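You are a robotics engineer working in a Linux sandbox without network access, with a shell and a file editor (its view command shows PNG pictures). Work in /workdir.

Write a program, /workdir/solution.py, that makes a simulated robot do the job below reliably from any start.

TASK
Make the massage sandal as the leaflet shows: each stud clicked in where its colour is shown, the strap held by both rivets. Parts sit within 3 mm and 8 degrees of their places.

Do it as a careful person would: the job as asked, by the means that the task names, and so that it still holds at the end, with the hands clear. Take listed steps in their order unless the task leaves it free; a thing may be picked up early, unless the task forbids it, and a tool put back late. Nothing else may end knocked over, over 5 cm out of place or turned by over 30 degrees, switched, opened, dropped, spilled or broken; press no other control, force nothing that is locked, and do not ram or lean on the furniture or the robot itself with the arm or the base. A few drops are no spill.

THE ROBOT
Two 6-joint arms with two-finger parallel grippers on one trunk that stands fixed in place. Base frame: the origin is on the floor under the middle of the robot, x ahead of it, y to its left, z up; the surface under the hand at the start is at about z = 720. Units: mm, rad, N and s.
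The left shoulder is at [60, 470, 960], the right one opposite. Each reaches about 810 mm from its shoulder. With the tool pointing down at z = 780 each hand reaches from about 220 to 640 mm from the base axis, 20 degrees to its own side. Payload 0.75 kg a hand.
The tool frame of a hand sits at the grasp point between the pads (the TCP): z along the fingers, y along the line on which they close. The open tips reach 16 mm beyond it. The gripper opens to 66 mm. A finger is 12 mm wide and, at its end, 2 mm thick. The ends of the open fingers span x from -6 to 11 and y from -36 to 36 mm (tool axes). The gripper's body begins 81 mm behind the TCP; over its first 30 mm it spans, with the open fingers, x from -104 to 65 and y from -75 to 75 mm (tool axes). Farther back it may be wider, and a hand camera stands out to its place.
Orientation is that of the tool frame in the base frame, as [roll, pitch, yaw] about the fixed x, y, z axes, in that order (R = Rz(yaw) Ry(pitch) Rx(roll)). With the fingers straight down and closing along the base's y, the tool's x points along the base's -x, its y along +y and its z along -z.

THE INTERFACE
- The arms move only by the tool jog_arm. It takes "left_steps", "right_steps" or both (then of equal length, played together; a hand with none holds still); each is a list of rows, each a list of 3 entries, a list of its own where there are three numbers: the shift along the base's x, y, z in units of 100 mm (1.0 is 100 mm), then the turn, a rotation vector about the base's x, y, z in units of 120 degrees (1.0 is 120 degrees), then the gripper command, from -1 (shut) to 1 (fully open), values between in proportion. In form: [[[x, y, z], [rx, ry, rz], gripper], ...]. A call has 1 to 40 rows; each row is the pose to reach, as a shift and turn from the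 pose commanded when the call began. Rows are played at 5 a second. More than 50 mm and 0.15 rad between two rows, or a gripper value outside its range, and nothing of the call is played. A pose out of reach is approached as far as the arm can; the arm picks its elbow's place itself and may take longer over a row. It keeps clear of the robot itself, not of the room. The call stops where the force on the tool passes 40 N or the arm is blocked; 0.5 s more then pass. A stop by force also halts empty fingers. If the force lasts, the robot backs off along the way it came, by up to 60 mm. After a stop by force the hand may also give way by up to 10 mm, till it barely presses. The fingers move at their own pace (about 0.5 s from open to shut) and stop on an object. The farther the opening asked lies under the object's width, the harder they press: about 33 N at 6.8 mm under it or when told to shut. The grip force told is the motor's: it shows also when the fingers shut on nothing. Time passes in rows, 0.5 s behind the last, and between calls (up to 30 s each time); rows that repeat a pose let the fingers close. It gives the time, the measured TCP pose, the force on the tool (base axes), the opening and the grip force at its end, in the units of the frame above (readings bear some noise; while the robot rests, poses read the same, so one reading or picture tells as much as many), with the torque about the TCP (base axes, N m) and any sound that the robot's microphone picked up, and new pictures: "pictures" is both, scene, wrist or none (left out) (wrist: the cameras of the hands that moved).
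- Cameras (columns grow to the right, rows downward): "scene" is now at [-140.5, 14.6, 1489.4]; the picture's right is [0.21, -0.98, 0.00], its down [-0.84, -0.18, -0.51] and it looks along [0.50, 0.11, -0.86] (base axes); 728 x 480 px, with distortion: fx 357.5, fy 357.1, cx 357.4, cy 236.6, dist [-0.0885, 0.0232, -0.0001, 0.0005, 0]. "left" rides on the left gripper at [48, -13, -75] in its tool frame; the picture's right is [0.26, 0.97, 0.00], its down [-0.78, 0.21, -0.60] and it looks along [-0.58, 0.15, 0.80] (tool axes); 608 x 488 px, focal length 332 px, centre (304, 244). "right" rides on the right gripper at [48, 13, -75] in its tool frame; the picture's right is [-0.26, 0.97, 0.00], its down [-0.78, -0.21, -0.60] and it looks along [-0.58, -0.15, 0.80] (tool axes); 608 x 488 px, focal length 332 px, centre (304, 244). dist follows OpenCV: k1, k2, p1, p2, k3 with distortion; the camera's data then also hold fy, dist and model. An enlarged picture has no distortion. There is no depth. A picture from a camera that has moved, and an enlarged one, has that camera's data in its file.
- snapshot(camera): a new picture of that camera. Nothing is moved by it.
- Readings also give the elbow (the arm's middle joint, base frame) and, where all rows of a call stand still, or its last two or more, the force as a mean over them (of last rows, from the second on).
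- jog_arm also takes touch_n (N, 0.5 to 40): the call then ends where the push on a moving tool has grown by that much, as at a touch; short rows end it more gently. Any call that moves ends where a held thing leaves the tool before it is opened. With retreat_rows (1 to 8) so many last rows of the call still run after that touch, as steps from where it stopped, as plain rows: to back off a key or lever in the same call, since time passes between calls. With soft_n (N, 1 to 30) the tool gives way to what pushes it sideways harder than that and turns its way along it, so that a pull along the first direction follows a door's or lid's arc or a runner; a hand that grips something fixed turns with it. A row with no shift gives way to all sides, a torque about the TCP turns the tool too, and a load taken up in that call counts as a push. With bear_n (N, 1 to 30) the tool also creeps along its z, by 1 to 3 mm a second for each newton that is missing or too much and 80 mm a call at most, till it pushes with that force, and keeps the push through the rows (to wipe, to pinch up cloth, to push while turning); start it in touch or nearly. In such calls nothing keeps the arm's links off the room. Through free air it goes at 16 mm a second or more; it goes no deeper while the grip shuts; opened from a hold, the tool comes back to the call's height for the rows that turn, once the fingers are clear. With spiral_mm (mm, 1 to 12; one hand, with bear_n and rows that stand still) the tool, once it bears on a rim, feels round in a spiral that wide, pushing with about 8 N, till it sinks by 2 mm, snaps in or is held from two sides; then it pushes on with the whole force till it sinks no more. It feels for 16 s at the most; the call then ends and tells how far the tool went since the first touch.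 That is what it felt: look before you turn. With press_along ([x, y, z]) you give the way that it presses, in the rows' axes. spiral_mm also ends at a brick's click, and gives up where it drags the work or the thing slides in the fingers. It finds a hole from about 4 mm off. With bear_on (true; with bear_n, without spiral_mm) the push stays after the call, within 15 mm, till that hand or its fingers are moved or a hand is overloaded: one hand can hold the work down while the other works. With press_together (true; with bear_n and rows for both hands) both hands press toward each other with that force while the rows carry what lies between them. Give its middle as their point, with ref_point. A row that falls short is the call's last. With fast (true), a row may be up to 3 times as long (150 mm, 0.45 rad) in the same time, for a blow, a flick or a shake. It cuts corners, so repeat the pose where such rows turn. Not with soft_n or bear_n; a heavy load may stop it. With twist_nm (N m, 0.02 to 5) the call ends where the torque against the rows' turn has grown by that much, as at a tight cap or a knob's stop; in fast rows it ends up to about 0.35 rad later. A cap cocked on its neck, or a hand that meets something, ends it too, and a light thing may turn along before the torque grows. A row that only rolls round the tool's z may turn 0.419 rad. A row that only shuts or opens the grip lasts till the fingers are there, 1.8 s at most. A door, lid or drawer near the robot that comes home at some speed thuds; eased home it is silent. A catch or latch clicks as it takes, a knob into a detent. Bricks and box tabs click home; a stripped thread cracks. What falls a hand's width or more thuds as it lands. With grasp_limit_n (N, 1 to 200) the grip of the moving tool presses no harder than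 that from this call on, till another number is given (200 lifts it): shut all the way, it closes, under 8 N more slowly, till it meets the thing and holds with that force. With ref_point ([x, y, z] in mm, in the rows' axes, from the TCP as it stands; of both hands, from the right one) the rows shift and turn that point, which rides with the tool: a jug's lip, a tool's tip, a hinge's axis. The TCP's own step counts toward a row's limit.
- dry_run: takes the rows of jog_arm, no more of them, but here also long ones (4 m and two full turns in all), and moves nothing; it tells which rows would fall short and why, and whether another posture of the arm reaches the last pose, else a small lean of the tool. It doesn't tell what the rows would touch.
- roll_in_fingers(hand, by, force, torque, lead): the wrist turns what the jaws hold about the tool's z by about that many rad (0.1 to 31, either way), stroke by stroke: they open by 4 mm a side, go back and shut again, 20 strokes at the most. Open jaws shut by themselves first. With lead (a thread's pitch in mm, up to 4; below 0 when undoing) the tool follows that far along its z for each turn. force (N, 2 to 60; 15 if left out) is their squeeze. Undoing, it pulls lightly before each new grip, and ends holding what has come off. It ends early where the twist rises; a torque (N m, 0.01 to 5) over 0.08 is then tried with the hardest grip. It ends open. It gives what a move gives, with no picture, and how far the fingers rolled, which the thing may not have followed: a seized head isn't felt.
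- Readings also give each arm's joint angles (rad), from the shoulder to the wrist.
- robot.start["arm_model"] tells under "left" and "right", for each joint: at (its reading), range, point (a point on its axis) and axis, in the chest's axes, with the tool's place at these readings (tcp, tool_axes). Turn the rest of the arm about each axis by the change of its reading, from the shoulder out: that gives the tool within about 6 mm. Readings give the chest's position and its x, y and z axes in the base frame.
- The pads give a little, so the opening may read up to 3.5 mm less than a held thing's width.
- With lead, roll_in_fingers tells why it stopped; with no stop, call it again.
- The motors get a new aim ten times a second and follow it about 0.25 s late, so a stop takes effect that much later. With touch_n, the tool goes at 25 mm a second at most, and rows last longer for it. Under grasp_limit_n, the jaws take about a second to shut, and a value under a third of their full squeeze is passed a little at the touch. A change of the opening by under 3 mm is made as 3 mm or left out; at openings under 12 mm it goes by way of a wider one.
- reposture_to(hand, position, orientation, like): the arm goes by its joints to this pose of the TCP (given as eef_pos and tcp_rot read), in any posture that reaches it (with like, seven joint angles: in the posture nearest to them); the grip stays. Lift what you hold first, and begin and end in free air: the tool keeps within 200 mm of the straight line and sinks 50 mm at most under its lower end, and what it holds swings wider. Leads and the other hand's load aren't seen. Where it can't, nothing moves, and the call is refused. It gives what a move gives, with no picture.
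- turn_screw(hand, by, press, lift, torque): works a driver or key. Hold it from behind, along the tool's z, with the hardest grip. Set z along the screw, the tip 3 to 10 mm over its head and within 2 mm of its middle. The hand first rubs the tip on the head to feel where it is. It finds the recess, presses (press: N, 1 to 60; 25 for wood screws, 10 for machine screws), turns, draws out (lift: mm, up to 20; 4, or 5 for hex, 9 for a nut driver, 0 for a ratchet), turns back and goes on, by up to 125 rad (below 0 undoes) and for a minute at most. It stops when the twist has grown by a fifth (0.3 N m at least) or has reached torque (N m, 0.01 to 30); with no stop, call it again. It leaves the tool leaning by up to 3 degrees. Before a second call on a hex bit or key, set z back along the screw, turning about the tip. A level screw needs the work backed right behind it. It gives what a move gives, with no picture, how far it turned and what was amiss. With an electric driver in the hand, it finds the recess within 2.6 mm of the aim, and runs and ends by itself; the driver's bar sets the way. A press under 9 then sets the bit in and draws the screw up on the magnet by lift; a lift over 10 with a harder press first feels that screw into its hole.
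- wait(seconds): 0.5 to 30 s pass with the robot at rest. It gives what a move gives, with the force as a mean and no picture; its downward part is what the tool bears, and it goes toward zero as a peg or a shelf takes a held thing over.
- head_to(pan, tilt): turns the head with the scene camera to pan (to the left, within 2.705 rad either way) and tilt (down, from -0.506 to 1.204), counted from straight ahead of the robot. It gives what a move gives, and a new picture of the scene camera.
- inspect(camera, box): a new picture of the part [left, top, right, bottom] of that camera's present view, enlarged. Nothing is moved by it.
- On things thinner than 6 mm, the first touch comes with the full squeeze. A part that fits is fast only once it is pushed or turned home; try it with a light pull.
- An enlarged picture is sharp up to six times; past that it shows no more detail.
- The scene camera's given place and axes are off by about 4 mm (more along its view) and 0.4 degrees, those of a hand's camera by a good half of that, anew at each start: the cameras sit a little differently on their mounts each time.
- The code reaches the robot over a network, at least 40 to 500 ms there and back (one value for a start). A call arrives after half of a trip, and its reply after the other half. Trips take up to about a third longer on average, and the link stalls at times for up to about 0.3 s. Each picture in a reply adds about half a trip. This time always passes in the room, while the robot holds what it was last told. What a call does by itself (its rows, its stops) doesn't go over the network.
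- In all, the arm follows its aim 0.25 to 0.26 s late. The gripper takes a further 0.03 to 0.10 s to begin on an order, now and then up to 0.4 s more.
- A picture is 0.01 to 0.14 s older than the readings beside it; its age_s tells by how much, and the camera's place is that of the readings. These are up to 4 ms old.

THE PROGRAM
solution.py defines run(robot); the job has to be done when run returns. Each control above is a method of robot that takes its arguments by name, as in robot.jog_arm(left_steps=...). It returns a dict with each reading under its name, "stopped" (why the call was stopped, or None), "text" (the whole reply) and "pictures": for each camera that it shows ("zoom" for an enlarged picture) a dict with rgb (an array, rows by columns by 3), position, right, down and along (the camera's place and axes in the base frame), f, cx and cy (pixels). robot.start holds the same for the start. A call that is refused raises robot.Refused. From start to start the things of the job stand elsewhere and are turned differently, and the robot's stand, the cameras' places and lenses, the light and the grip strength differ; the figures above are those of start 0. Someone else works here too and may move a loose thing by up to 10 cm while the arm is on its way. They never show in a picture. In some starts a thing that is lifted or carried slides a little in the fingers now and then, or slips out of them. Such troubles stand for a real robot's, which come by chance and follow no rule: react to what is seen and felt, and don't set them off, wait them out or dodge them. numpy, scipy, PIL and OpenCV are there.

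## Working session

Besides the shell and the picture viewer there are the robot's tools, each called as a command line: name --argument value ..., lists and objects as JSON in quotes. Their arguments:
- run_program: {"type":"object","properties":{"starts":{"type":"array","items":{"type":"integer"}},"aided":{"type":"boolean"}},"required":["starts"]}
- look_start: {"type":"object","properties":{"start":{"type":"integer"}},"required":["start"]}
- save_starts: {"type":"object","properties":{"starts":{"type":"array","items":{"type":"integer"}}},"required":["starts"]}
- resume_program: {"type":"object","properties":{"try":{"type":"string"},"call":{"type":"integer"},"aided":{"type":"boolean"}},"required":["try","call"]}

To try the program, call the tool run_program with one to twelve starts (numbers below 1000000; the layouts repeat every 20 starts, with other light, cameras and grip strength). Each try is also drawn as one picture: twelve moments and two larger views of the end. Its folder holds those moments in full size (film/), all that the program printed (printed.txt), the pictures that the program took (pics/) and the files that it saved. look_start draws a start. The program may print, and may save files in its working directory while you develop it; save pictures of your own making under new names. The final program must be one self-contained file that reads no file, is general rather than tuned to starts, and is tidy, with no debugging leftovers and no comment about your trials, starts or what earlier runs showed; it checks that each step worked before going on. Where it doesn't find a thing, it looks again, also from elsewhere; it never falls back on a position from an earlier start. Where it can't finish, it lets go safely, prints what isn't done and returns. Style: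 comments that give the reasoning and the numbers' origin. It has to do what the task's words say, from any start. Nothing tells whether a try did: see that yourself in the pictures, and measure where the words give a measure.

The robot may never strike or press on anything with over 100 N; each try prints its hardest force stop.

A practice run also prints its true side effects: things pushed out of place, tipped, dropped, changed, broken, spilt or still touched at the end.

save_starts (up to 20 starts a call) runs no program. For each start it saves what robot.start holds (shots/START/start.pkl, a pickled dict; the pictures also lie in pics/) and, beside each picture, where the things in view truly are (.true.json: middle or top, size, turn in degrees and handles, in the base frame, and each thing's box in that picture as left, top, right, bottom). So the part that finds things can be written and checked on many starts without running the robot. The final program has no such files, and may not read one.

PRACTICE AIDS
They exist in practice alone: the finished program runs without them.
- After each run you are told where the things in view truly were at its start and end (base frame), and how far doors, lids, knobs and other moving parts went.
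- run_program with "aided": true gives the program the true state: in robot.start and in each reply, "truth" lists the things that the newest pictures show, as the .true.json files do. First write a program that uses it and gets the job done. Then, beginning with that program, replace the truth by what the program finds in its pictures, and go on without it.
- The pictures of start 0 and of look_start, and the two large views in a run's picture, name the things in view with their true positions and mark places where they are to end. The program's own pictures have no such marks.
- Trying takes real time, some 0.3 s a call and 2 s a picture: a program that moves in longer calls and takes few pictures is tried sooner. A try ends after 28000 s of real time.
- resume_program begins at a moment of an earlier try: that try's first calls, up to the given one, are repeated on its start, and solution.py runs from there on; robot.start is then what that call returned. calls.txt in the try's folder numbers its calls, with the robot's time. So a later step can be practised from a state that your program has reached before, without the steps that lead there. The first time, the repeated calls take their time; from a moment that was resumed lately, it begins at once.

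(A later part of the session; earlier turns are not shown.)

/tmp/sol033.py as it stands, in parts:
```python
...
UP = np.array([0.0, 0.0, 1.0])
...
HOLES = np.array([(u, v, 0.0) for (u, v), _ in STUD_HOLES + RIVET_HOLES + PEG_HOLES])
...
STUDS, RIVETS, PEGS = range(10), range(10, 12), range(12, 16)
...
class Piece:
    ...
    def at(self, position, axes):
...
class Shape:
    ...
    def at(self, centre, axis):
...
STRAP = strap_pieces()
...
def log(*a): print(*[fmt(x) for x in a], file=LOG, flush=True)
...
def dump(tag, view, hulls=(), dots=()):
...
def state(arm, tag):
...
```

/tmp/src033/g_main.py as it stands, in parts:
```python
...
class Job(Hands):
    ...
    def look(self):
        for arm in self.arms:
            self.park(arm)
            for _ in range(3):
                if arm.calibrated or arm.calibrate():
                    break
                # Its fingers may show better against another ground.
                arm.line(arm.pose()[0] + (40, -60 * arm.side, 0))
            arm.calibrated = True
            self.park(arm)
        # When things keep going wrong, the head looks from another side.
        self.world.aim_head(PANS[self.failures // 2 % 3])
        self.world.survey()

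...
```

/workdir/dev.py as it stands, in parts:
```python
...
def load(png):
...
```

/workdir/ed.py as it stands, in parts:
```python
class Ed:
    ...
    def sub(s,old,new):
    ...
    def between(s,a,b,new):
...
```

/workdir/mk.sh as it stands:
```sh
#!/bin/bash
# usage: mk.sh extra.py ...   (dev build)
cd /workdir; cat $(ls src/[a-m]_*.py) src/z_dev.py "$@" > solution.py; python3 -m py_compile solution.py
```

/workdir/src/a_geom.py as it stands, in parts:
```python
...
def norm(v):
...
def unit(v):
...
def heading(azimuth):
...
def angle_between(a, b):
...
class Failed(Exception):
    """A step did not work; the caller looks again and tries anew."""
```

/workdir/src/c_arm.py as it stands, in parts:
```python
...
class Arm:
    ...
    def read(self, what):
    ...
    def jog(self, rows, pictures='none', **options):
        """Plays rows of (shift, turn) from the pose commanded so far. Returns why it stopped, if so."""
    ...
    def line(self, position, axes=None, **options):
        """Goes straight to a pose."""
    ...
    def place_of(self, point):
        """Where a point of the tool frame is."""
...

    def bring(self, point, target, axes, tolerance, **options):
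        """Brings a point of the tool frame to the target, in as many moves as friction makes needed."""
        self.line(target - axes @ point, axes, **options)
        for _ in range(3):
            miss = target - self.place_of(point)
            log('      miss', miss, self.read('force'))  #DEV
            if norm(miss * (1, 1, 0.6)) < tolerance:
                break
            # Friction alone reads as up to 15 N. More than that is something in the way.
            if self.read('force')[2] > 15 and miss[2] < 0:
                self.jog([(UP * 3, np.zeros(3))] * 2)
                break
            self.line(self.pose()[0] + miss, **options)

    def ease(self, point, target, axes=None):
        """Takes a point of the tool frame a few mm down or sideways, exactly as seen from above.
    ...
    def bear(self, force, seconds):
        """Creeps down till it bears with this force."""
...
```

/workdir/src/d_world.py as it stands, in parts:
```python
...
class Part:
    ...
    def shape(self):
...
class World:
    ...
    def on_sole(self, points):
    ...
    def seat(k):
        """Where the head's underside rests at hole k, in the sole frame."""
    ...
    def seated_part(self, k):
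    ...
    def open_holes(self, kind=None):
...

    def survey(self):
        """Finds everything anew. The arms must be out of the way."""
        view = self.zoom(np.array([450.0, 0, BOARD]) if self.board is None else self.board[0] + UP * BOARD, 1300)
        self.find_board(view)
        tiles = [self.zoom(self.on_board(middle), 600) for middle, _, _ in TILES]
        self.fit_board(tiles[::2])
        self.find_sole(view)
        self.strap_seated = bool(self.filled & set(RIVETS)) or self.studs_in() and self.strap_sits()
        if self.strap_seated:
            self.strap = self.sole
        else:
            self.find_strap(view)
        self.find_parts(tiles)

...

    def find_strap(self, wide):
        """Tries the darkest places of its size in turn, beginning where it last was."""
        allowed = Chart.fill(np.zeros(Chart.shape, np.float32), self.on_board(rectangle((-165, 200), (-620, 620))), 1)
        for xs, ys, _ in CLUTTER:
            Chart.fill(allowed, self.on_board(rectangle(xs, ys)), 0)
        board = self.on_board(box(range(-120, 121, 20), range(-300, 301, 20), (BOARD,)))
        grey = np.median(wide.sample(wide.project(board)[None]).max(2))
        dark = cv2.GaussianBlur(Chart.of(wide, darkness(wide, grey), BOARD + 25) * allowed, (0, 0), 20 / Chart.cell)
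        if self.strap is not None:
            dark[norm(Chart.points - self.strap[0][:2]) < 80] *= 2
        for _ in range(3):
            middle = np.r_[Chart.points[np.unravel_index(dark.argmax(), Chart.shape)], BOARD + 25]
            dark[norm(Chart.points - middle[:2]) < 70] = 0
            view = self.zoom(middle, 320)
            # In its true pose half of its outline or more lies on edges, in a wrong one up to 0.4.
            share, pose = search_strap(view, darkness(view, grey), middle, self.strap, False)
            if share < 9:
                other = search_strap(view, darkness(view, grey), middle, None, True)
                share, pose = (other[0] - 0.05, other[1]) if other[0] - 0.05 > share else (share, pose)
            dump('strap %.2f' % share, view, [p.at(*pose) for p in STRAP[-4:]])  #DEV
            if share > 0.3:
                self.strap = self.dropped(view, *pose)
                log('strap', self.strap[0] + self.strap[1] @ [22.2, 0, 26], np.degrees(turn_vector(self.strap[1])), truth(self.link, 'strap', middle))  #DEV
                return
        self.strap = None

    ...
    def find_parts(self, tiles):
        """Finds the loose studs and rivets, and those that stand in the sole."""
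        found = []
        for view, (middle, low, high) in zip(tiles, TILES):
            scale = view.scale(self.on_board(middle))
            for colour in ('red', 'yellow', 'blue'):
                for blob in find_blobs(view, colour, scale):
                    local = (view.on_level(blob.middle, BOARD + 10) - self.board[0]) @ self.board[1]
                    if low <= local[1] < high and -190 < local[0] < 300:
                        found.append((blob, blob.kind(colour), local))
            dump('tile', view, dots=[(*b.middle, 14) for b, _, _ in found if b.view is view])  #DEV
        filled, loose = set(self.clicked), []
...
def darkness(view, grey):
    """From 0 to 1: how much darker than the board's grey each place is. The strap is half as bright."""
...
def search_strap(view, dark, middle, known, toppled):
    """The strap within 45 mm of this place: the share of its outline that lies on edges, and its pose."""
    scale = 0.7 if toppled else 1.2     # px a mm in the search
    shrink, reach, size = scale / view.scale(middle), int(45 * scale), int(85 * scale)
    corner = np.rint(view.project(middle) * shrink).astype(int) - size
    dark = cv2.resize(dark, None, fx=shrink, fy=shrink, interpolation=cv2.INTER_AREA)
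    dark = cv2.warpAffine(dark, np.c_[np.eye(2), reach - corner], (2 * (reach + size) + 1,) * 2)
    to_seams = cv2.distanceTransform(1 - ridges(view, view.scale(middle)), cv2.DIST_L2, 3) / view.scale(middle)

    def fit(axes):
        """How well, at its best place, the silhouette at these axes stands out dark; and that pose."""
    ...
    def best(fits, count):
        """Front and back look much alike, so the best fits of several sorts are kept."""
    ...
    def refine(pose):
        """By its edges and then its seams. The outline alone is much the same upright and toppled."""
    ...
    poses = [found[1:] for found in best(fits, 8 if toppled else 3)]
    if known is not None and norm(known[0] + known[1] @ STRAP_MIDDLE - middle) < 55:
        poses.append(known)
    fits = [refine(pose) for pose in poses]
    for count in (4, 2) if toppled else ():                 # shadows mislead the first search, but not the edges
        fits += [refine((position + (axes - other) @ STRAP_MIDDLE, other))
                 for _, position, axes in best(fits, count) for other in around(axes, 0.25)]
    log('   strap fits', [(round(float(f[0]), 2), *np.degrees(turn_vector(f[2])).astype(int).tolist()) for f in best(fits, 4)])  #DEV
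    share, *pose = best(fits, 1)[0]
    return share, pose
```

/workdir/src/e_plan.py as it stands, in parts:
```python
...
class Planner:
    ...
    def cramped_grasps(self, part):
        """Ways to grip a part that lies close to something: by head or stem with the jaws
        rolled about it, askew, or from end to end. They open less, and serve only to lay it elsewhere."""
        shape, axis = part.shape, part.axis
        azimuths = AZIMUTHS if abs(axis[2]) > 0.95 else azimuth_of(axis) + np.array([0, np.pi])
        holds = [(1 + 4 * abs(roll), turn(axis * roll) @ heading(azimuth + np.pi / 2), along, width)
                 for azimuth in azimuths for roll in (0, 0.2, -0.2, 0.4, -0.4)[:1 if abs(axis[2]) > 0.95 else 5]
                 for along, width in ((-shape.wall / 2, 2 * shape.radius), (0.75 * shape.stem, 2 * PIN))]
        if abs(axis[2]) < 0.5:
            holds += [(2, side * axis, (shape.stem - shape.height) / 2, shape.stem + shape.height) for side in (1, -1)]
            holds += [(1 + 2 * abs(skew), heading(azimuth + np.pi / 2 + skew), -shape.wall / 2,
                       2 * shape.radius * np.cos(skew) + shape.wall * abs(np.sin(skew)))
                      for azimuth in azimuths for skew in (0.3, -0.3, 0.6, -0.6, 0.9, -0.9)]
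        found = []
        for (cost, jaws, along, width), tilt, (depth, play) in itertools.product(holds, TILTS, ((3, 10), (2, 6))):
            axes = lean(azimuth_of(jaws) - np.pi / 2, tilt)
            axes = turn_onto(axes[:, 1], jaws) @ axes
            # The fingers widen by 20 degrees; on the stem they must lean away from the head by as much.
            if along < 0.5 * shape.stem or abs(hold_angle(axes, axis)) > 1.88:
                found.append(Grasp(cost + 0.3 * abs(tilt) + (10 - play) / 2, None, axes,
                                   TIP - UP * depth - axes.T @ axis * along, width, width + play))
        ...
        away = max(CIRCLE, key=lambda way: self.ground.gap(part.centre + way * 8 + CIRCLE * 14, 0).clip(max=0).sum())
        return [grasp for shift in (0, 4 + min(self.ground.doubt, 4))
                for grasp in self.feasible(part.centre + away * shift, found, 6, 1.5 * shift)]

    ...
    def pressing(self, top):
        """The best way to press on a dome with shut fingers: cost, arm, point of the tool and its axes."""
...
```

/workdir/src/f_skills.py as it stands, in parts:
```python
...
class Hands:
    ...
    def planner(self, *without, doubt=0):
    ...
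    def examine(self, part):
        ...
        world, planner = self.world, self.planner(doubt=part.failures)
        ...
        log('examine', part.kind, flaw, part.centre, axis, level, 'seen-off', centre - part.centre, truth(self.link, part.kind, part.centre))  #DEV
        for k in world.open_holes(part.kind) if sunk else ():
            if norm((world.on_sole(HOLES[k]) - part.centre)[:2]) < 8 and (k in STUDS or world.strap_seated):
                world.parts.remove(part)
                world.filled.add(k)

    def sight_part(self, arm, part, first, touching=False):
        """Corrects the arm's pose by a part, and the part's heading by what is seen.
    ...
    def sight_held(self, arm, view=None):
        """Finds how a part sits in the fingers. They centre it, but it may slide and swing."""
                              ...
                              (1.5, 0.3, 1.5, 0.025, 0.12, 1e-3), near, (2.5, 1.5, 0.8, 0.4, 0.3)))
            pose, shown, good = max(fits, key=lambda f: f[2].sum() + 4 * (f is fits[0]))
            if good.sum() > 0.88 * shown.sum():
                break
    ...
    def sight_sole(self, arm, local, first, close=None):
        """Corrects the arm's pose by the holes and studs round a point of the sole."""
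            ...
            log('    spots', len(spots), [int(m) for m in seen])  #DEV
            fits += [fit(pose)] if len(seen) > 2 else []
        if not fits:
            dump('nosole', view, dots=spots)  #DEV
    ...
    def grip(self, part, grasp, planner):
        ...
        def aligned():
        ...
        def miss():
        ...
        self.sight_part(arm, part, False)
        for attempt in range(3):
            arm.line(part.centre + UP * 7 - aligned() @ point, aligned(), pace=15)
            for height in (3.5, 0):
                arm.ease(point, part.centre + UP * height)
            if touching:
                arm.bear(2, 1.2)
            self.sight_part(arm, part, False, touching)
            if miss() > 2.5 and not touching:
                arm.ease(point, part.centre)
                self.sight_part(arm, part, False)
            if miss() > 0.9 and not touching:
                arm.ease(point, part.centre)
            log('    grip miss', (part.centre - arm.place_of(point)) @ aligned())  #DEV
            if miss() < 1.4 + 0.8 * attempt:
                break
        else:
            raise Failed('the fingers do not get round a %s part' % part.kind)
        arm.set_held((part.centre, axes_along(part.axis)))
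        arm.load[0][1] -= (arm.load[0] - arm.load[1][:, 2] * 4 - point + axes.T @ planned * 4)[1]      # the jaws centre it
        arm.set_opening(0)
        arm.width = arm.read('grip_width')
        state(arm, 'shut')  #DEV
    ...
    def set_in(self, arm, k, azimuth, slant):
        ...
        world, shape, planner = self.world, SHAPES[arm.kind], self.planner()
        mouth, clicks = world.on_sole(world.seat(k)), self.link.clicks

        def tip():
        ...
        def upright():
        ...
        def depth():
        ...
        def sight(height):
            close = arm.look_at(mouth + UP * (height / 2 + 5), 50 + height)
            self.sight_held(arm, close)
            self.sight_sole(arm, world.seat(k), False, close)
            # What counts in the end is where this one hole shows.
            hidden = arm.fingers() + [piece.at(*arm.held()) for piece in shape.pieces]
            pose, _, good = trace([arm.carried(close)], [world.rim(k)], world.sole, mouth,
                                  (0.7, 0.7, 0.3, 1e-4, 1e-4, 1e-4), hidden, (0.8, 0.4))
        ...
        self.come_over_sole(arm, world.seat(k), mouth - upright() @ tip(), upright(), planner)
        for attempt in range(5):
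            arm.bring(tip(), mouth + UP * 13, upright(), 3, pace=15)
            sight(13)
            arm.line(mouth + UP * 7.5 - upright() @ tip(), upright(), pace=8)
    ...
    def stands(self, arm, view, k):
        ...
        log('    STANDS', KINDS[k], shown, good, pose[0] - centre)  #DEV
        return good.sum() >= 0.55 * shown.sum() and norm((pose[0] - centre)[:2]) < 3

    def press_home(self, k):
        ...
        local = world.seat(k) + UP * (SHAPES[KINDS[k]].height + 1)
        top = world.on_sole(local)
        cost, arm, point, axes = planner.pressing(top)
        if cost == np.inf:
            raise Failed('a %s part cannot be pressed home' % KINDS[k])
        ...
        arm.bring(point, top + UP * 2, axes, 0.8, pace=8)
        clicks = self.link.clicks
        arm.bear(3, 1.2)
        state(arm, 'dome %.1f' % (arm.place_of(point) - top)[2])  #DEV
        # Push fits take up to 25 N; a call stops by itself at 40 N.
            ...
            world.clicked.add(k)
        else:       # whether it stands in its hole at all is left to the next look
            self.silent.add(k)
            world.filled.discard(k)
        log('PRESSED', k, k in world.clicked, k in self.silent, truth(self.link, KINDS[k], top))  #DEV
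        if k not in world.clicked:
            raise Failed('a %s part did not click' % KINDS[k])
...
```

View /workdir/v/a.png

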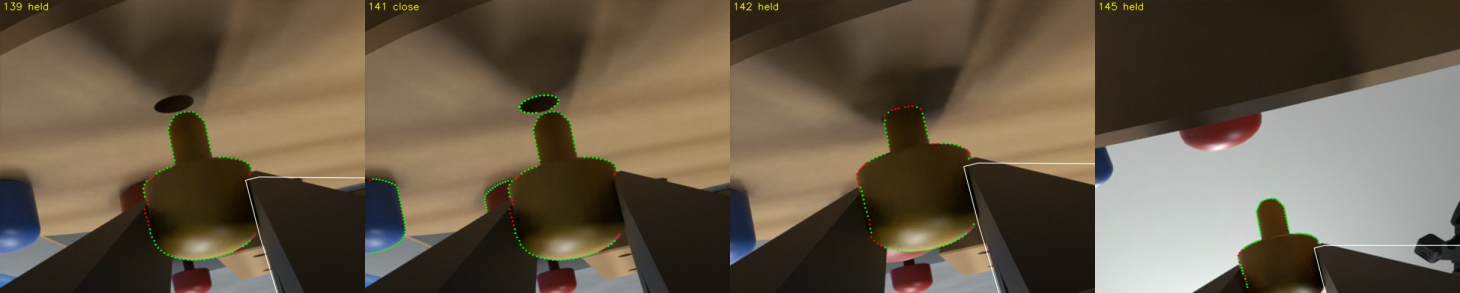

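```bash
cd /workdir; cat > /tmp/p1.py <<'EOF'
from ed import Ed
with Ed('src/d_world.py') as e:
    e.between("            # In its true pose half of its outline", "                self.strap = self.dropped", """            # Upright, its true pose scores about 1 and a wrong one under 0. With no seam in
            # sight, a toppled pose scores about 0.7 even if it is wrong, so that is tried last.
            score, pose = search_strap(view, darkness(view, grey), middle, self.strap, False)
            if score < 0.4:
                score, pose = search_strap(view, darkness(view, grey), middle, None, True)
            dump('strap %.2f' % score, view, [p.at(*pose) for p in STRAP[-4:]])  #DEV
            if score > 0.4:
""")
    e.sub('''the share of its outline that lies on edges, and its pose."""''', '''how well its outline and seams fit, and its pose."""''')
    e.sub('''    share, *pose = best(fits, 1)[0]
    return share, pose''', '''    score, *pose = max(best(fits, 1)[0], refine(best(fits, 1)[0][1:]), key=lambda found: found[0])
    return score, pose''')
with Ed('src/f_skills.py') as e:
    e.sub('''        for k in world.open_holes(part.kind) if sunk else ():
            if norm((world.on_sole(HOLES[k]) - part.centre)[:2]) < 8 and (k in STUDS or world.strap_seated):
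''', '''        for k in world.open_holes(part.kind) if axis[2] == -1 else ():
            off = norm(np.cross(world.seated_part(k).middle - part.middle, unit(part.ray)))
            if off < 7 and (k in STUDS or world.strap_seated):
''')
    e.sub('''            pose, shown, good = max(fits, key=lambda f: f[2].sum() + 4 * (f is fits[0]))
''', '''            # Swung toward the camera or away from it, its outline is much the same. A swing has to show clearly.
            pose, shown, good = max(fits, key=lambda f: f[2].sum() - 25 * angle_between(f[0][1][:, 2], axes[:, 2]))
''')
    e.between("        for attempt in range(3):\n            arm.line(part.centre + UP * 7", "        else:\n            raise Failed('the fingers do not get round", """        for attempt in range(3):
            arm.line(part.centre + UP * 7 - aligned() @ point, aligned(), pace=15)
            for height in (3.5, 0):
                if not arm.blocked():
                    arm.ease(point, part.centre + UP * height)
            if touching:
                arm.bear(2, 1.2)
            self.sight_part(arm, part, False, touching)
            if miss() > 2.5 and not touching and not arm.blocked():
                arm.ease(point, part.centre)
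                self.sight_part(arm, part, False)
            if miss() > 0.9 and not touching and not arm.blocked():
                arm.ease(point, part.centre)
            log('    grip miss', (part.centre - arm.place_of(point)) @ aligned(), arm.blocked())  #DEV
            # A finger that has come down on a neighbour gets no lower next time either.
            good = miss() < (3.5 if arm.blocked() and attempt else 1.4 + 0.8 * attempt)
            if arm.blocked():
                arm.let_off()
            if good:
                break
""")
    e.sub('''        for attempt in range(5):
            arm.bring(tip(), mouth + UP * 13, upright(), 3, pace=15)
''', '''        for attempt in range(5):
            arm.bring(tip(), mouth + UP * 13, upright(), 3, pace=15)
''')
    e.sub('''            self.sight_held(arm, close)
            self.sight_sole(arm, world.seat(k), False, close)
''', '''            self.sight_held(arm, close)
            if angle_between(arm.load[1][:, 2], planned) > 0.17 and (height or depth() < 2.5):
                raise Failed('the %s part has swung in the fingers' % arm.kind)     # the hand needs a new plan
            self.sight_sole(arm, world.seat(k), False, close)
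''')
    e.sub("        mouth, clicks = world.on_sole(world.seat(k)), self.link.clicks\n", "        mouth, clicks, planned = world.on_sole(world.seat(k)), self.link.clicks, arm.load[1][:, 2]\n")
    e.sub('''            fits += [fit(pose)] if len(seen) > 2 else []
''', '''            # Any two spots fit some pose. They count only if the rims bear them out.
            fits += [f for f in [fit(pose)] if len(seen) > 2 or len(seen) == 2 and f[2].sum() > 0.6 * f[1].sum()]
''')
    e.sub('''        top = world.on_sole(local)
        cost, arm, point, axes = planner.pressing(top)
''', '''        top, clicks = world.on_sole(local), self.link.clicks
        cost, arm, point, axes = planner.pressing(top)
''')
    e.sub('''        clicks = self.link.clicks
        arm.bear(3, 1.2)
        state(arm, 'dome''', '''        arm.bear(3, 1.2)
        state(arm, 'dome''')
    e.sub('''        else:       # whether it stands in its hole at all is left to the next look
            self.silent.add(k)
            world.filled.discard(k)
''', '''        else:
            self.silent.add(k)
            self.doubted.discard(k)
''')
    e.sub("norm((pose[0] - centre)[:2]) < 3\n", "norm((pose[0] - centre)[:2]) < 4.5\n")
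with Ed('src/c_arm.py') as e:
    e.sub('''            # Friction alone reads as up to 15 N. More than that is something in the way.
            if self.read('force')[2] > 15 and miss[2] < 0:
                self.jog([(UP * 3, np.zeros(3))] * 2)
                break
''', '''            if self.blocked() and miss[2] < 0:
                self.let_off()
                break
''')
    e.sub('''    def bring(self, point, target''', '''    def blocked(self):
        """Friction alone reads as up to 15 N. More than that is something under the hand."""
        return self.read('force')[2] > 15

    def let_off(self):
        self.jog([(UP * 3, np.zeros(3))] * 2)

    def bring(self, point, target''')
with Ed('src/e_plan.py') as e:
    e.between("        if abs(axis[2]) < 0.5:\n            holds += [(2, side", "        found = []\n        for (cost, jaws", """        if abs(axis[2]) < 0.5:
            holds += [(2, side * axis, (shape.stem - shape.height) / 2, shape.stem + shape.height) for side in (1, -1)]
        if abs(axis[2]) < 0.7:
            holds += [(1 + 2 * abs(skew), jaws, -shape.wall / 2, round(np.ptp(shape.at(part.centre, axis)[0] @ jaws)))
                      for azimuth in azimuths for skew in (0.3, -0.3, 0.6, -0.6, 0.9, -0.9)
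                      for jaws in [heading(azimuth + np.pi / 2 + skew)]]
""")
    e.sub("for shift in (0, 4 + min(self.ground.doubt, 4))\n", "for shift in (0, 3, 6, 9)[:2 + self.ground.doubt]\n")
EOF
PYTHONPATH=. python3 /tmp/p1.py && ./mk.sh exp/full.py && (python3 t_c.py 0 > /tmp/c0.txt & python3 t_c.py 1 > /tmp/c1.txt; wait; cat /tmp/c0.txt /tmp/c1.txt | cut -c1-200)
```

```text
032_start21 5.5s [[(-0.14, -18, 32, -169), (-0.37, 5, -5, -2)], [(0.77, 16, 79, -1), (0.31, 76, 68, 26)]] -18.0, 0
032_start21 5.5s [[(-0.17, -18, 30, -172), (-0.35, 0, -4, 0)], [(0.67, 16, 77, 0), (0.29, 39, 89, -18)]] -18.0, 0
033_start20 0.6s [[(1.4, 0, 0, -158), (-0.04, -11, -19, 18)]] -158.0, 0
033_start22 0.6s [[(0.84, 2, -4, -58), (0.22, 5, 5, 123)]] -58.0, 0
033_start24 0.6s [[(1.18, -1, -1, 51), (-0.03, -13, -6, -134)]] 51.0, 0
035_start25 0.6s [[(1.22, 1, 0, -18), (0.02, 2, -6, 164)]] -19.0, 0
035_start28 0.6s [[(1.34, 1, 0, -177), (-0.04, -15, -19, 0)]] -178.0, 0
035_start30 0.6s [[(1.28, 0, 0, -85), (0.06, -10, -16, 94)]] -85.0, 0
035_start32 0.6s [[(1.2, 2, -9, -139), (-0.08, -8, -14, 42)]] -138.0, 0
033_start21 0.6s [[(1.14, 3, 0, -18), (-0.2, 22, -23, 161)]] -18.0, 0
033_start23 0.6s [[(0.65, -4, -4, 83), (-0.02, 18, -29, -95)]] 83.0, 0
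033_start26 0.6s [[(1.17, 3, -1, -20), (-0.01, 29, -8, 159)]] -20.0, 0
035_start27 0.6s [[(1.19, -1, 0, -142), (0.12, -10, -12, 36)]] -143.0, 0
035_start29 0.6s [[(1.13, -2, -1, 27), (-0.15, -24, -1, -154)]] 27.0, 0
035_start31 0.6s [[(1.06, -2, -2, 97), (0.16, -34, -37, 93)]] 98.0, 0
035_start33 0.6s [[(1.05, 4, -4, -101), (1.02, 3, 4, 78)]] -101.0, 0
```

```bash
cd /workdir; cat > /tmp/p2.py <<'EOF'
from ed import Ed
with Ed('src/d_world.py') as e:
    e.between("            # Upright, its true pose scores", "                self.strap = self.dropped", """            # Upright, its true pose scores about 1 and a wrong one about 0. With no seam in sight,
            # a toppled pose scores about 0.7 even if it is wrong, so that is tried last.
            # While things go wrong, the bar between the two is moved to and fro.
            bar = (0.4, 0.4, 0.0, 0.7)[doubt % 4]
            score, pose = search_strap(view, darkness(view, grey), middle, self.strap, False)
            if score < bar:
                score, pose = max((score, pose), search_strap(view, darkness(view, grey), middle, None, True),
                                  key=lambda found: found[0])
            dump('strap %.2f' % score, view, [p.at(*pose) for p in STRAP[-4:]])  #DEV
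            if score > min(bar, 0.4):
""")
    e.sub("def find_strap(self, wide):", "def find_strap(self, wide, doubt=0):")
    e.sub("self.find_strap(view)", "self.find_strap(view, doubt)")
    e.sub("def survey(self):", "def survey(self, doubt=0):")
with Ed('src/g_main.py') as e:
    e.sub("self.world.survey()", "self.world.survey(self.failures)")
EOF
PYTHONPATH=. python3 /tmp/p2.py && ./mk.sh exp/full.py && (timeout 500 python3 t_plan.py 1 14 15 16 > /tmp/a.txt & timeout 500 python3 t_plan.py 1 17 19 5 > /tmp/b.txt; wait; tail -n 4 /tmp/a.txt /tmp/b.txt | cut -c1-300)
```

```text
==> /tmp/a.txt <==
14 12 Lye+20>1(0) TOW(376,-102,35|1) Rye+20>8(0) Rbl+20>9(0) Rre+20>7(0) Lre+30>3(1) Lye-100>lay Lye+50>6(3) Rye-80[head r0 p10]>lay Rye+50>4(0) Lre+40>0(3) Lbl-100>lay Lbl-40>5(3) Rstrap>aside Lbl+90>lay Rbl+50>2(0) Rstrap>sole Rbr+50>11(1) Rbr+20>10(2) OK 38s
15 12 Rbl+30>5(0) Rstrap>aside TOW(414,-72,-43|1) Rye+90>lay Rye+50>8(0) Rre+20>7(0) Lye-80>lay Lye+50>1(0) Lre+20>3(0) Lbl-90>lay Rbl+50>9(0) Rye+60[head r0 p10]>lay Rye+50>4(0) Lye+80>lay Rye+50>6(2) Lre-134>lay Lre+50>0(0) Lbl-90[head r0 p10]>lay Rbl-40>2(2) Rstrap>sole Rbr+70>lay Rbr+50>10(1) Rb
16 12 Rbl+40>5(0) TOW(382,-108,-28|1) Rre+20>7(0) Rye+20>8(0) Lre+20>3(0) Rye-110>lay Rye+50>4(0) Lye-110>lay Lye+50>6(5) Lbl-120>lay Rbl+50>9(0) Rre-140[stem r0 p10]>lay Rre+50>0(0) Rstrap>aside Lbl+8[end r0 p10]>lay Rbl+50>2(4) Lye+90[head r0 p10]>lay Lye+50>1(0) Rstrap>sole Rbr+80>lay Rbr+50>10(0

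==> /tmp/b.txt <==
17 12 Lye+20>1(0) Rstrap>aside TOW(388,-66,25|4) Rbl+30>9(0) TOW(344,11,100|0) Rre+20>0(0) Lbl+20>5(0) Lre+20>7(0) Lre+20>3(0) Lbl+30>2(0) Lye+70>lay Lye+50>8(0) Rye-114[stem r-10 p10]>lay Lye+50>6(2) Rye-90>lay Rye+50>4(inf) Rstrap>sole Rbr-120>lay Rbr+50>11(1) Rbr-50>lay Rbr+50>10(2) OK 32s
19 12 Lre+20>0(0) Rstrap>aside TOW(376,-28,-31|1) Lye+50>1(0) Lbl+50>5(0) Rbl+20>9(0) Rre+20>7(0) Lre+20>3(0) Rye-110>lay Rye+50>8(0) Rye+110>lay Rye+50>4(0) Lye+90[head r0 p10]>lay Lye+50>6(1) Lbl-80[head r0 p10]>lay Lbl-40>2(2) Rstrap>sole Rbr+30>11(0) Rbr+120[stem r0 p10]>lay Rbr+50>10(2) OK 42s
5 12 Rbl+20>2(0) Rstrap>aside TOW(420,-67,-35|2) Rye+26>8(0) Rye+130>lay Rye+50>6(0) Rre+100>lay Rre+50>3(0) Lre+20>0(0) Lye-90>lay Lye+50>1(0) Lbl-90>lay Rbl+50>9(0) Lre+50>7(5) Lbl-90>lay Rbl+50>5(1) Lye-90[head r22 p6]>lay Rye+50>4(0) Rstrap>sole Rbr-100>lay Rbr+50>11(1) Rbr+80>lay Rbr+50>10(2) O
```

run_program --starts '[34,35,36,37,38,39,27,28]' --aided true

```text
start 34: the program ran to its end; ended at 1445 s after 803 calls; force stops 0; side effects: massage stud5 on the floor; picture: runs/036_start34/film.png
truly, at the start (base frame, mm): wooden sandal sole middle [540.0, 19.0, 742.0], turned -50.0 degrees; black sandal strap middle [313.0, 19.0, 763.0], turned -112.0 degrees; large red massage stud middle [420.0, 210.0, 747.0], turned -90.0 degrees; medium yellow massage stud middle [327.0, 285.0, 738.0], turned -126.0 degrees; small blue massage stud middle [420.0, -210.0, 746.0], turned -90.0 degrees; large red massage stud middle [517.0, -237.0, 741.0], turned -36.0 degrees; medium yellow massage stud middle [470.0, 210.0, 746.0], turned -90.0 degrees; small blue massage stud middle [273.0, 237.0, 736.0], turned 64.0 degrees; medium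 yellow massage stud middle [488.0, -293.0, 738.0], turned 69.0 degrees; large red massage stud middle [491.0, 312.0, 741.0], turned -63.0 degrees; medium yellow massage stud middle [420.0, -260.0, 746.0], turned -90.0 degrees; small blue massage stud middle [399.0, 306.0, 736.0], turned -141.0 degrees; brass rivet middle [370.0, -210.0, 743.0], turned -90.0 degrees; brass rivet middle [297.0, -282.0, 736.0], turned -153.0 degrees; grey work board middle [410.0, 0.0, 732.0], turned -90.0 degrees; pale blue toothbrush middle [715.0, 291.0, 727.0], turned 95.0 degrees
truly, at the end (base frame, mm): wooden sandal sole middle [388.0, -110.0, 742.0], turned 22.0 degrees; black sandal strap middle [313.0, 18.0, 763.0], turned -112.0 degrees; large red massage stud middle [342.0, -111.0, 756.0], turned 164.0 degrees; medium yellow massage stud middle [325.0, 286.0, 738.0], turned 141.0 degrees; large red massage stud middle [456.0, -57.0, 756.0], turned -87.0 degrees; medium yellow massage stud middle [309.0, -122.0, 756.0], turned 177.0 degrees; medium yellow massage stud middle [423.0, -98.0, 756.0], turned -91.0 degrees; large red massage stud middle [286.0, -151.0, 756.0], turned 160.0 degrees; medium yellow massage stud middle [470.0, -96.0, 756.0], turned 164.0 degrees; small blue massage stud middle [387.0, -113.0, 755.0], turned 134.0 degrees; brass rivet middle [370.0, -210.0, 743.0], turned -90.0 degrees; brass rivet middle [298.0, -284.0, 736.0], turned -64.0 degrees
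Did not work: the fingers do not get round a yellow part
Did not work: the fingers do not get round a yellow part
Did not work: the fingers do not get round a yellow part
Did not work: the fingers missed the strap
Did not work: the fingers missed the strap
Did not work: the fingers missed the strap
Did not work: the fingers missed the strap
Did not work: the fingers missed the strap
Did not work: the fingers missed the strap
Did not work: the fingers missed the strap
Did not work: the fingers missed the strap
Did not work: the fingers missed the strap
Did not work: the fingers missed the strap
Did not work: the fingers missed the strap
Did not work: the fingers missed the strap
Did not work: the fingers missed the strap
Not done: 1 blue part(s) not clicked in; 1 yellow part(s) not clicked in; 2 brass part(s) not clicked in; the strap is not on the sole

start 35: the program ran to its end; ended at 1911 s after 965 calls; force stops 0; side effects: none; picture: runs/036_start35/film.png
truly, at the start (base frame, mm): wooden sandal sole middle [534.0, -66.0, 742.0], turned -46.0 degrees; black sandal strap middle [321.0, -84.0, 763.0], turned -109.0 degrees; large red massage stud middle [420.0, 160.0, 747.0], turned -90.0 degrees; medium yellow massage stud middle [356.0, 256.0, 738.0], turned 58.0 degrees; small blue massage stud middle [420.0, -260.0, 746.0], turned -90.0 degrees; large red massage stud middle [498.0, -270.0, 741.0], turned -166.0 degrees; medium yellow massage stud middle [526.0, 161.0, 738.0], turned 36.0 degrees; small blue massage stud middle [325.0, 94.0, 736.0], turned 59.0 degrees; medium yellow massage stud middle [443.0, -367.0, 738.0], turned 63.0 degrees; large red massage stud middle [467.0, 281.0, 731.0], turned 54.0 degrees; medium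 yellow massage stud middle [385.0, -340.0, 738.0], turned -120.0 degrees; small blue massage stud middle [394.0, 251.0, 736.0], turned 41.0 degrees; brass rivet middle [338.0, -296.0, 736.0], turned 98.0 degrees; brass rivet middle [292.0, -368.0, 736.0], turned -61.0 degrees; grey work board middle [410.0, -50.0, 732.0], turned -90.0 degrees
truly, at the end (base frame, mm): wooden sandal sole middle [353.0, -67.0, 742.0], turned -50.0 degrees; black sandal strap middle [367.0, -87.0, 780.0], turned -50.0 degrees; large red massage stud middle [338.0, -23.0, 756.0], turned -133.0 degrees; medium yellow massage stud middle [375.0, -96.0, 756.0], turned 166.0 degrees; small blue massage stud middle [350.0, -67.0, 755.0], turned -123.0 degrees; large red massage stud middle [425.0, -115.0, 756.0], turned 134.0 degrees; medium yellow massage stud middle [317.0, 5.0, 756.0], turned 92.0 degrees; small blue massage stud middle [289.0, -19.0, 755.0], turned 46.0 degrees; medium yellow massage stud middle [391.0, -140.0, 756.0], turned -165.0 degrees; large red massage stud middle [283.0, 18.0, 756.0], turned 77.0 degrees; medium yellow massage stud middle [311.0, -49.0, 756.0], turned 169.0 degrees; small blue massage stud middle [431.0, -150.0, 755.0], turned -72.0 degrees; brass rivet middle [319.0, -90.0, 756.0], turned 140.0 degrees; brass rivet middle [379.0, -40.0, 756.0], turned 166.0 degrees
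Did not work: it is not where it was
Did not work: it is not where it was
Did not work: it is not where it was
Done: ten studs and both rivets have clicked in.

start 36: the program ran to its end; ended at 1666 s after 872 calls; force stops 0; side effects: none; picture: runs/036_start36/film.png
truly, at the start (base frame, mm): wooden sandal sole middle [553.0, -103.0, 742.0], turned -30.0 degrees; black sandal strap middle [328.0, 28.0, 763.0], turned -91.0 degrees; large red massage stud middle [431.0, 99.0, 741.0], turned -55.0 degrees; medium yellow massage stud middle [337.0, 223.0, 738.0], turned -96.0 degrees; small blue massage stud middle [420.0, -268.0, 746.0], turned -91.0 degrees; large red massage stud middle [470.0, -269.0, 747.0], turned -91.0 degrees; medium yellow massage stud middle [507.0, 164.0, 738.0], turned 49.0 degrees; small blue massage stud middle [352.0, 118.0, 736.0], turned 48.0 degrees; medium yellow massage stud middle [511.0, -332.0, 738.0], turned -52.0 degrees; large red massage stud middle [513.0, 245.0, 741.0], turned -175.0 degrees; medium yellow massage stud middle [419.0, -318.0, 746.0], turned -91.0 degrees; small blue massage stud middle [401.0, 259.0, 736.0], turned 12.0 degrees; brass rivet middle [307.0, -285.0, 736.0], turned 83.0 degrees; brass rivet middle [338.0, -310.0, 736.0], turned 30.0 degrees; grey work board middle [412.0, -58.0, 732.0], turned -91.0 degrees
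truly, at the end (base frame, mm): wooden sandal sole middle [395.0, -134.0, 742.0], turned -40.0 degrees; black sandal strap middle [413.0, -151.0, 780.0], turned -39.0 degrees; large red massage stud middle [310.0, -64.0, 756.0], turned 75.0 degrees; medium yellow massage stud middle [422.0, -159.0, 756.0], turned 150.0 degrees; small blue massage stud middle [391.0, -135.0, 755.0], turned -105.0 degrees; large red massage stud middle [474.0, -168.0, 756.0], turned -90.0 degrees; medium yellow massage stud middle [346.0, -70.0, 756.0], turned -151.0 degrees; small blue massage stud middle [323.0, -99.0, 755.0], turned -27.0 degrees; medium yellow massage stud middle [350.0, -124.0, 756.0], turned -76.0 degrees; large red massage stud middle [372.0, -94.0, 756.0], turned 102.0 degrees; medium yellow massage stud middle [446.0, -200.0, 756.0], turned -92.0 degrees; small blue massage stud middle [486.0, -202.0, 755.0], turned -107.0 degrees; brass rivet middle [415.0, -103.0, 756.0], turned 127.0 degrees; brass rivet middle [366.0, -163.0, 756.0], turned 119.0 degrees
Did not work: the strap stands the other way round
Did not work: a yellow part is not where it was
Done: ten studs and both rivets have clicked in.

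start 37: the program ran to its end; ended at 2003 s after 1043 calls; force stops 0; side effects: none; picture: runs/036_start37/film.png
truly, at the start (base frame, mm): wooden sandal sole middle [531.0, 32.0, 742.0], turned -71.0 degrees; black sandal strap middle [344.0, -5.0, 763.0], turned -85.0 degrees; large red massage stud middle [403.0, 157.0, 741.0], turned 63.0 degrees; medium yellow massage stud middle [323.0, 268.0, 738.0], turned 65.0 degrees; small blue massage stud middle [420.0, -210.0, 746.0], turned -90.0 degrees; large red massage stud middle [470.0, -210.0, 747.0], turned -90.0 degrees; medium yellow massage stud middle [470.0, 210.0, 746.0], turned -90.0 degrees; small blue massage stud middle [370.0, 210.0, 746.0], turned -90.0 degrees; medium yellow massage stud middle [550.0, -232.0, 738.0], turned -48.0 degrees; large red massage stud middle [526.0, 276.0, 741.0], turned -26.0 degrees; medium yellow massage stud middle [423.0, -286.0, 740.0], turned -27.0 degrees; small blue massage stud middle [420.0, 260.0, 746.0], turned -90.0 degrees; brass rivet middle [347.0, -184.0, 736.0], turned -75.0 degrees; brass rivet middle [355.0, -307.0, 736.0], turned 52.0 degrees; grey work board middle [410.0, 0.0, 732.0], turned -90.0 degrees
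truly, at the end (base frame, mm): wooden sandal sole middle [359.0, 96.0, 742.0], turned -44.0 degrees; black sandal strap middle [376.0, 78.0, 780.0], turned -45.0 degrees; large red massage stud middle [435.0, 56.0, 756.0], turned 134.0 degrees; medium yellow massage stud middle [384.0, 69.0, 756.0], turned 41.0 degrees; small blue massage stud middle [290.0, 137.0, 755.0], turned -108.0 degrees; large red massage stud middle [280.0, 173.0, 756.0], turned -93.0 degrees; medium yellow massage stud middle [316.0, 164.0, 756.0], turned -165.0 degrees; small blue massage stud middle [445.0, 21.0, 755.0], turned -180.0 degrees; medium yellow massage stud middle [405.0, 27.0, 756.0], turned 178.0 degrees; large red massage stud middle [340.0, 138.0, 756.0], turned -46.0 degrees; medium yellow massage stud middle [315.0, 110.0, 756.0], turned 152.0 degrees; small blue massage stud middle [356.0, 96.0, 755.0], turned -122.0 degrees; brass rivet middle [328.0, 70.0, 756.0], turned 91.0 degrees; brass rivet middle [382.0, 126.0, 756.0], turned 150.0 degrees
Did not work: the strap stands the other way round
Did not work: the strap stands the other way round
Did not work: the strap stands the other way round
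Did not work: the strap stands the other way round
Did not work: the strap stands the other way round
Did not work: a blue part did not click
Did not work: the fingers do not get round a yellow part
Did not work: the fingers missed a yellow part
Done: ten studs and both rivets have clicked in.

start 38: the program ran to its end; ended at 1823 s after 940 calls; force stops 0; side effects: none; picture: runs/036_start38/film.png
truly, at the start (base frame, mm): wooden sandal sole middle [530.0, 36.0, 742.0], turned -91.0 degrees; black sandal strap middle [294.0, -21.0, 758.0], turned 97.0 degrees; large red massage stud middle [444.0, 193.0, 741.0], turned -129.0 degrees; medium yellow massage stud middle [315.0, 297.0, 738.0], turned -99.0 degrees; small blue massage stud middle [424.0, -175.0, 746.0], turned -90.0 degrees; large red massage stud middle [552.0, -172.0, 741.0], turned 127.0 degrees; medium yellow massage stud middle [505.0, 249.0, 738.0], turned 14.0 degrees; small blue massage stud middle [311.0, 198.0, 736.0], turned -93.0 degrees; medium yellow massage stud middle [522.0, -268.0, 738.0], turned -7.0 degrees; large red massage stud middle [475.0, 326.0, 741.0], turned -134.0 degrees; medium yellow massage stud middle [424.0, -225.0, 746.0], turned -90.0 degrees; small blue massage stud middle [420.0, 295.0, 746.0], turned -90.0 degrees; brass rivet middle [394.0, -150.0, 736.0], turned -63.0 degrees; brass rivet middle [328.0, -200.0, 736.0], turned 27.0 degrees; grey work board middle [412.0, 35.0, 732.0], turned -90.0 degrees
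truly, at the end (base frame, mm): wooden sandal sole middle [343.0, 30.0, 742.0], turned 61.0 degrees; black sandal strap middle [356.0, 51.0, 780.0], turned 61.0 degrees; large red massage stud middle [362.0, 114.0, 756.0], turned 36.0 degrees; medium yellow massage stud middle [362.0, 62.0, 756.0], turned 171.0 degrees; small blue massage stud middle [344.0, 27.0, 755.0], turned -22.0 degrees; large red massage stud middle [308.0, 0.0, 756.0], turned -153.0 degrees; medium yellow massage stud middle [289.0, -30.0, 756.0], turned -168.0 degrees; small blue massage stud middle [322.0, -47.0, 755.0], turned 96.0 degrees; medium yellow massage stud middle [341.0, -16.0, 756.0], turned 38.0 degrees; large red massage stud middle [290.0, -66.0, 756.0], turned 137.0 degrees; medium yellow massage stud middle [397.0, 93.0, 756.0], turned -37.0 degrees; small blue massage stud middle [392.0, 133.0, 755.0], turned 101.0 degrees; brass rivet middle [377.0, 7.0, 756.0], turned -63.0 degrees; brass rivet middle [308.0, 44.0, 756.0], turned -113.0 degrees
Did not work: it is not where it was
Did not work: no part that is still needed can be taken
Did not work: the fingers do not get round a brass part
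Did not work: the fingers missed a brass part
Done: ten studs and both rivets have clicked in.

start 39: the program ran to its end; ended at 2396 s after 1099 calls; force stops 0; side effects: none; picture: runs/036_start39/film.png
truly, at the start (base frame, mm): wooden sandal sole middle [501.0, -11.0, 742.0], turned -105.0 degrees; black sandal strap middle [287.0, -15.0, 760.0], turned -54.0 degrees; large red massage stud middle [389.0, 153.0, 741.0], turned 43.0 degrees; medium yellow massage stud middle [313.0, 269.0, 738.0], turned -33.0 degrees; small blue massage stud middle [415.0, -213.0, 746.0], turned -90.0 degrees; large red massage stud middle [465.0, -213.0, 747.0], turned -90.0 degrees; medium yellow massage stud middle [504.0, 221.0, 738.0], turned 43.0 degrees; small blue massage stud middle [318.0, 144.0, 736.0], turned -103.0 degrees; medium yellow massage stud middle [542.0, -307.0, 738.0], turned 58.0 degrees; large red massage stud middle [469.0, 257.0, 747.0], turned -90.0 degrees; medium yellow massage stud middle [386.0, -307.0, 738.0], turned 21.0 degrees; small blue massage stud middle [420.0, 288.0, 736.0], turned 49.0 degrees; brass rivet middle [335.0, -242.0, 736.0], turned 49.0 degrees; brass rivet middle [365.0, -262.0, 743.0], turned -90.0 degrees; grey work board middle [407.0, -3.0, 732.0], turned -90.0 degrees; pale blue toothbrush middle [715.0, 291.0, 727.0], turned 95.0 degrees
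truly, at the end (base frame, mm): wooden sandal sole middle [355.0, -1.0, 742.0], turned -137.0 degrees; black sandal strap middle [336.0, -17.0, 780.0], turned -137.0 degrees; large red massage stud middle [397.0, 17.0, 756.0], turned 30.0 degrees; medium yellow massage stud middle [284.0, -43.0, 756.0], turned 86.0 degrees; small blue massage stud middle [355.0, 3.0, 755.0], turned 84.0 degrees; large red massage stud middle [311.0, -75.0, 756.0], turned -160.0 degrees; medium yellow massage stud middle [371.0, 42.0, 756.0], turned 58.0 degrees; small blue massage stud middle [399.0, 66.0, 755.0], turned 163.0 degrees; medium yellow massage stud middle [327.0, -25.0, 756.0], turned -28.0 degrees; large red massage stud middle [435.0, 74.0, 756.0], turned -137.0 degrees; medium yellow massage stud middle [424.0, 39.0, 756.0], turned -75.0 degrees; small blue massage stud middle [276.0, -83.0, 755.0], turned -94.0 degrees; brass rivet middle [330.0, 32.0, 756.0], turned -74.0 degrees; brass rivet middle [383.0, -25.0, 756.0], turned -15.0 degrees
Did not work: the strap stands the other way round
Did not work: the strap stands the other way round
Did not work: a red part is not where it was
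Did not work: the fingers missed a blue part
Did not work: the fingers missed a brass part
Did not work: it slipped out of the right hand
Done: ten studs and both rivets have clicked in.

start 27: the program ran to its end; ended at 1824 s after 999 calls; force stops 0; side effects: none; picture: runs/036_start27/film.png
truly, at the start (base frame, mm): wooden sandal sole middle [541.0, -145.0, 742.0], turned -131.0 degrees; black sandal strap middle [321.0, -125.0, 763.0], turned -143.0 degrees; large red massage stud middle [417.0, 39.0, 740.0], turned 0.0 degrees; medium yellow massage stud middle [340.0, 168.0, 738.0], turned -114.0 degrees; small blue massage stud middle [420.0, -310.0, 746.0], turned -90.0 degrees; large red massage stud middle [517.0, -311.0, 741.0], turned 73.0 degrees; medium yellow massage stud middle [513.0, 135.0, 738.0], turned -65.0 degrees; small blue massage stud middle [377.0, 20.0, 736.0], turned -60.0 degrees; medium yellow massage stud middle [464.0, -396.0, 738.0], turned -86.0 degrees; large red massage stud middle [519.0, 182.0, 741.0], turned -91.0 degrees; medium yellow massage stud middle [420.0, -360.0, 746.0], turned -90.0 degrees; small blue massage stud middle [420.0, 160.0, 746.0], turned -90.0 degrees; brass rivet middle [311.0, -326.0, 736.0], turned -56.0 degrees; brass rivet middle [391.0, -399.0, 736.0], turned -8.0 degrees; grey work board middle [410.0, -100.0, 732.0], turned -90.0 degrees
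truly, at the end (base frame, mm): wooden sandal sole middle [327.0, -87.0, 742.0], turned -81.0 degrees; black sandal strap middle [328.0, -111.0, 780.0], turned -81.0 degrees; large red massage stud middle [336.0, -42.0, 756.0], turned 10.0 degrees; medium yellow massage stud middle [299.0, -50.0, 756.0], turned -88.0 degrees; small blue massage stud middle [323.0, -85.0, 755.0], turned -169.0 degrees; large red massage stud middle [363.0, -165.0, 756.0], turned 133.0 degrees; medium yellow massage stud middle [321.0, -170.0, 756.0], turned -13.0 degrees; small blue massage stud middle [350.0, -199.0, 755.0], turned 162.0 degrees; medium yellow massage stud middle [332.0, -7.0, 756.0], turned -58.0 degrees; large red massage stud middle [309.0, 22.0, 756.0], turned 179.0 degrees; medium yellow massage stud middle [330.0, -124.0, 756.0], turned -170.0 degrees; small blue massage stud middle [296.0, -13.0, 755.0], turned -121.0 degrees; brass rivet middle [363.0, -77.0, 756.0], turned 121.0 degrees; brass rivet middle [285.0, -89.0, 756.0], turned 104.0 degrees
Did not work: a red part is not where it was
Did not work: the brass part has swung in the fingers
Did not work: the brass part has swung in the fingers
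Done: ten studs and both rivets have clicked in.

start 28: the program ran to its end; ended at 1962 s after 1105 calls; force stops 0; side effects: none; picture: runs/036_start28/film.png
truly, at the start (base frame, mm): wooden sandal sole middle [522.0, -50.0, 742.0], turned -90.0 degrees; black sandal strap middle [400.0, -64.0, 763.0], turned -178.0 degrees; large red massage stud middle [493.0, 123.0, 741.0], turned -145.0 degrees; medium yellow massage stud middle [335.0, 192.0, 738.0], turned 60.0 degrees; small blue massage stud middle [470.0, -260.0, 746.0], turned -90.0 degrees; large red massage stud middle [572.0, -306.0, 741.0], turned 166.0 degrees; medium yellow massage stud middle [549.0, 154.0, 738.0], turned -62.0 degrees; small blue massage stud middle [385.0, 129.0, 736.0], turned -19.0 degrees; medium yellow massage stud middle [557.0, -349.0, 738.0], turned -47.0 degrees; large red massage stud middle [529.0, 260.0, 741.0], turned 2.0 degrees; medium yellow massage stud middle [495.0, -352.0, 738.0], turned -87.0 degrees; small blue massage stud middle [439.0, 269.0, 736.0], turned 31.0 degrees; brass rivet middle [420.0, -260.0, 743.0], turned -90.0 degrees; brass rivet middle [366.0, -352.0, 736.0], turned -34.0 degrees; grey work board middle [460.0, -50.0, 732.0], turned -90.0 degrees
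truly, at the end (base frame, mm): wooden sandal sole middle [389.0, -62.0, 742.0], turned -101.0 degrees; black sandal strap middle [383.0, -86.0, 780.0], turned -101.0 degrees; large red massage stud middle [413.0, -23.0, 756.0], turned -108.0 degrees; medium yellow massage stud middle [376.0, -18.0, 756.0], turned 57.0 degrees; small blue massage stud middle [374.0, -175.0, 755.0], turned -164.0 degrees; large red massage stud middle [397.0, -148.0, 756.0], turned -63.0 degrees; medium yellow massage stud middle [421.0, 11.0, 756.0], turned 159.0 degrees; small blue massage stud middle [385.0, 18.0, 755.0], turned -79.0 degrees; medium yellow massage stud middle [380.0, -98.0, 756.0], turned -62.0 degrees; large red massage stud middle [410.0, 46.0, 756.0], turned -20.0 degrees; medium yellow massage stud middle [356.0, -138.0, 756.0], turned 103.0 degrees; small blue massage stud middle [387.0, -59.0, 755.0], turned 148.0 degrees; brass rivet middle [350.0, -50.0, 756.0], turned 71.0 degrees; brass rivet middle [426.0, -65.0, 756.0], turned 74.0 degrees
Did not work: a blue part did not click
Did not work: it is not where it was
Done: ten studs and both rivets have clicked in.
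```

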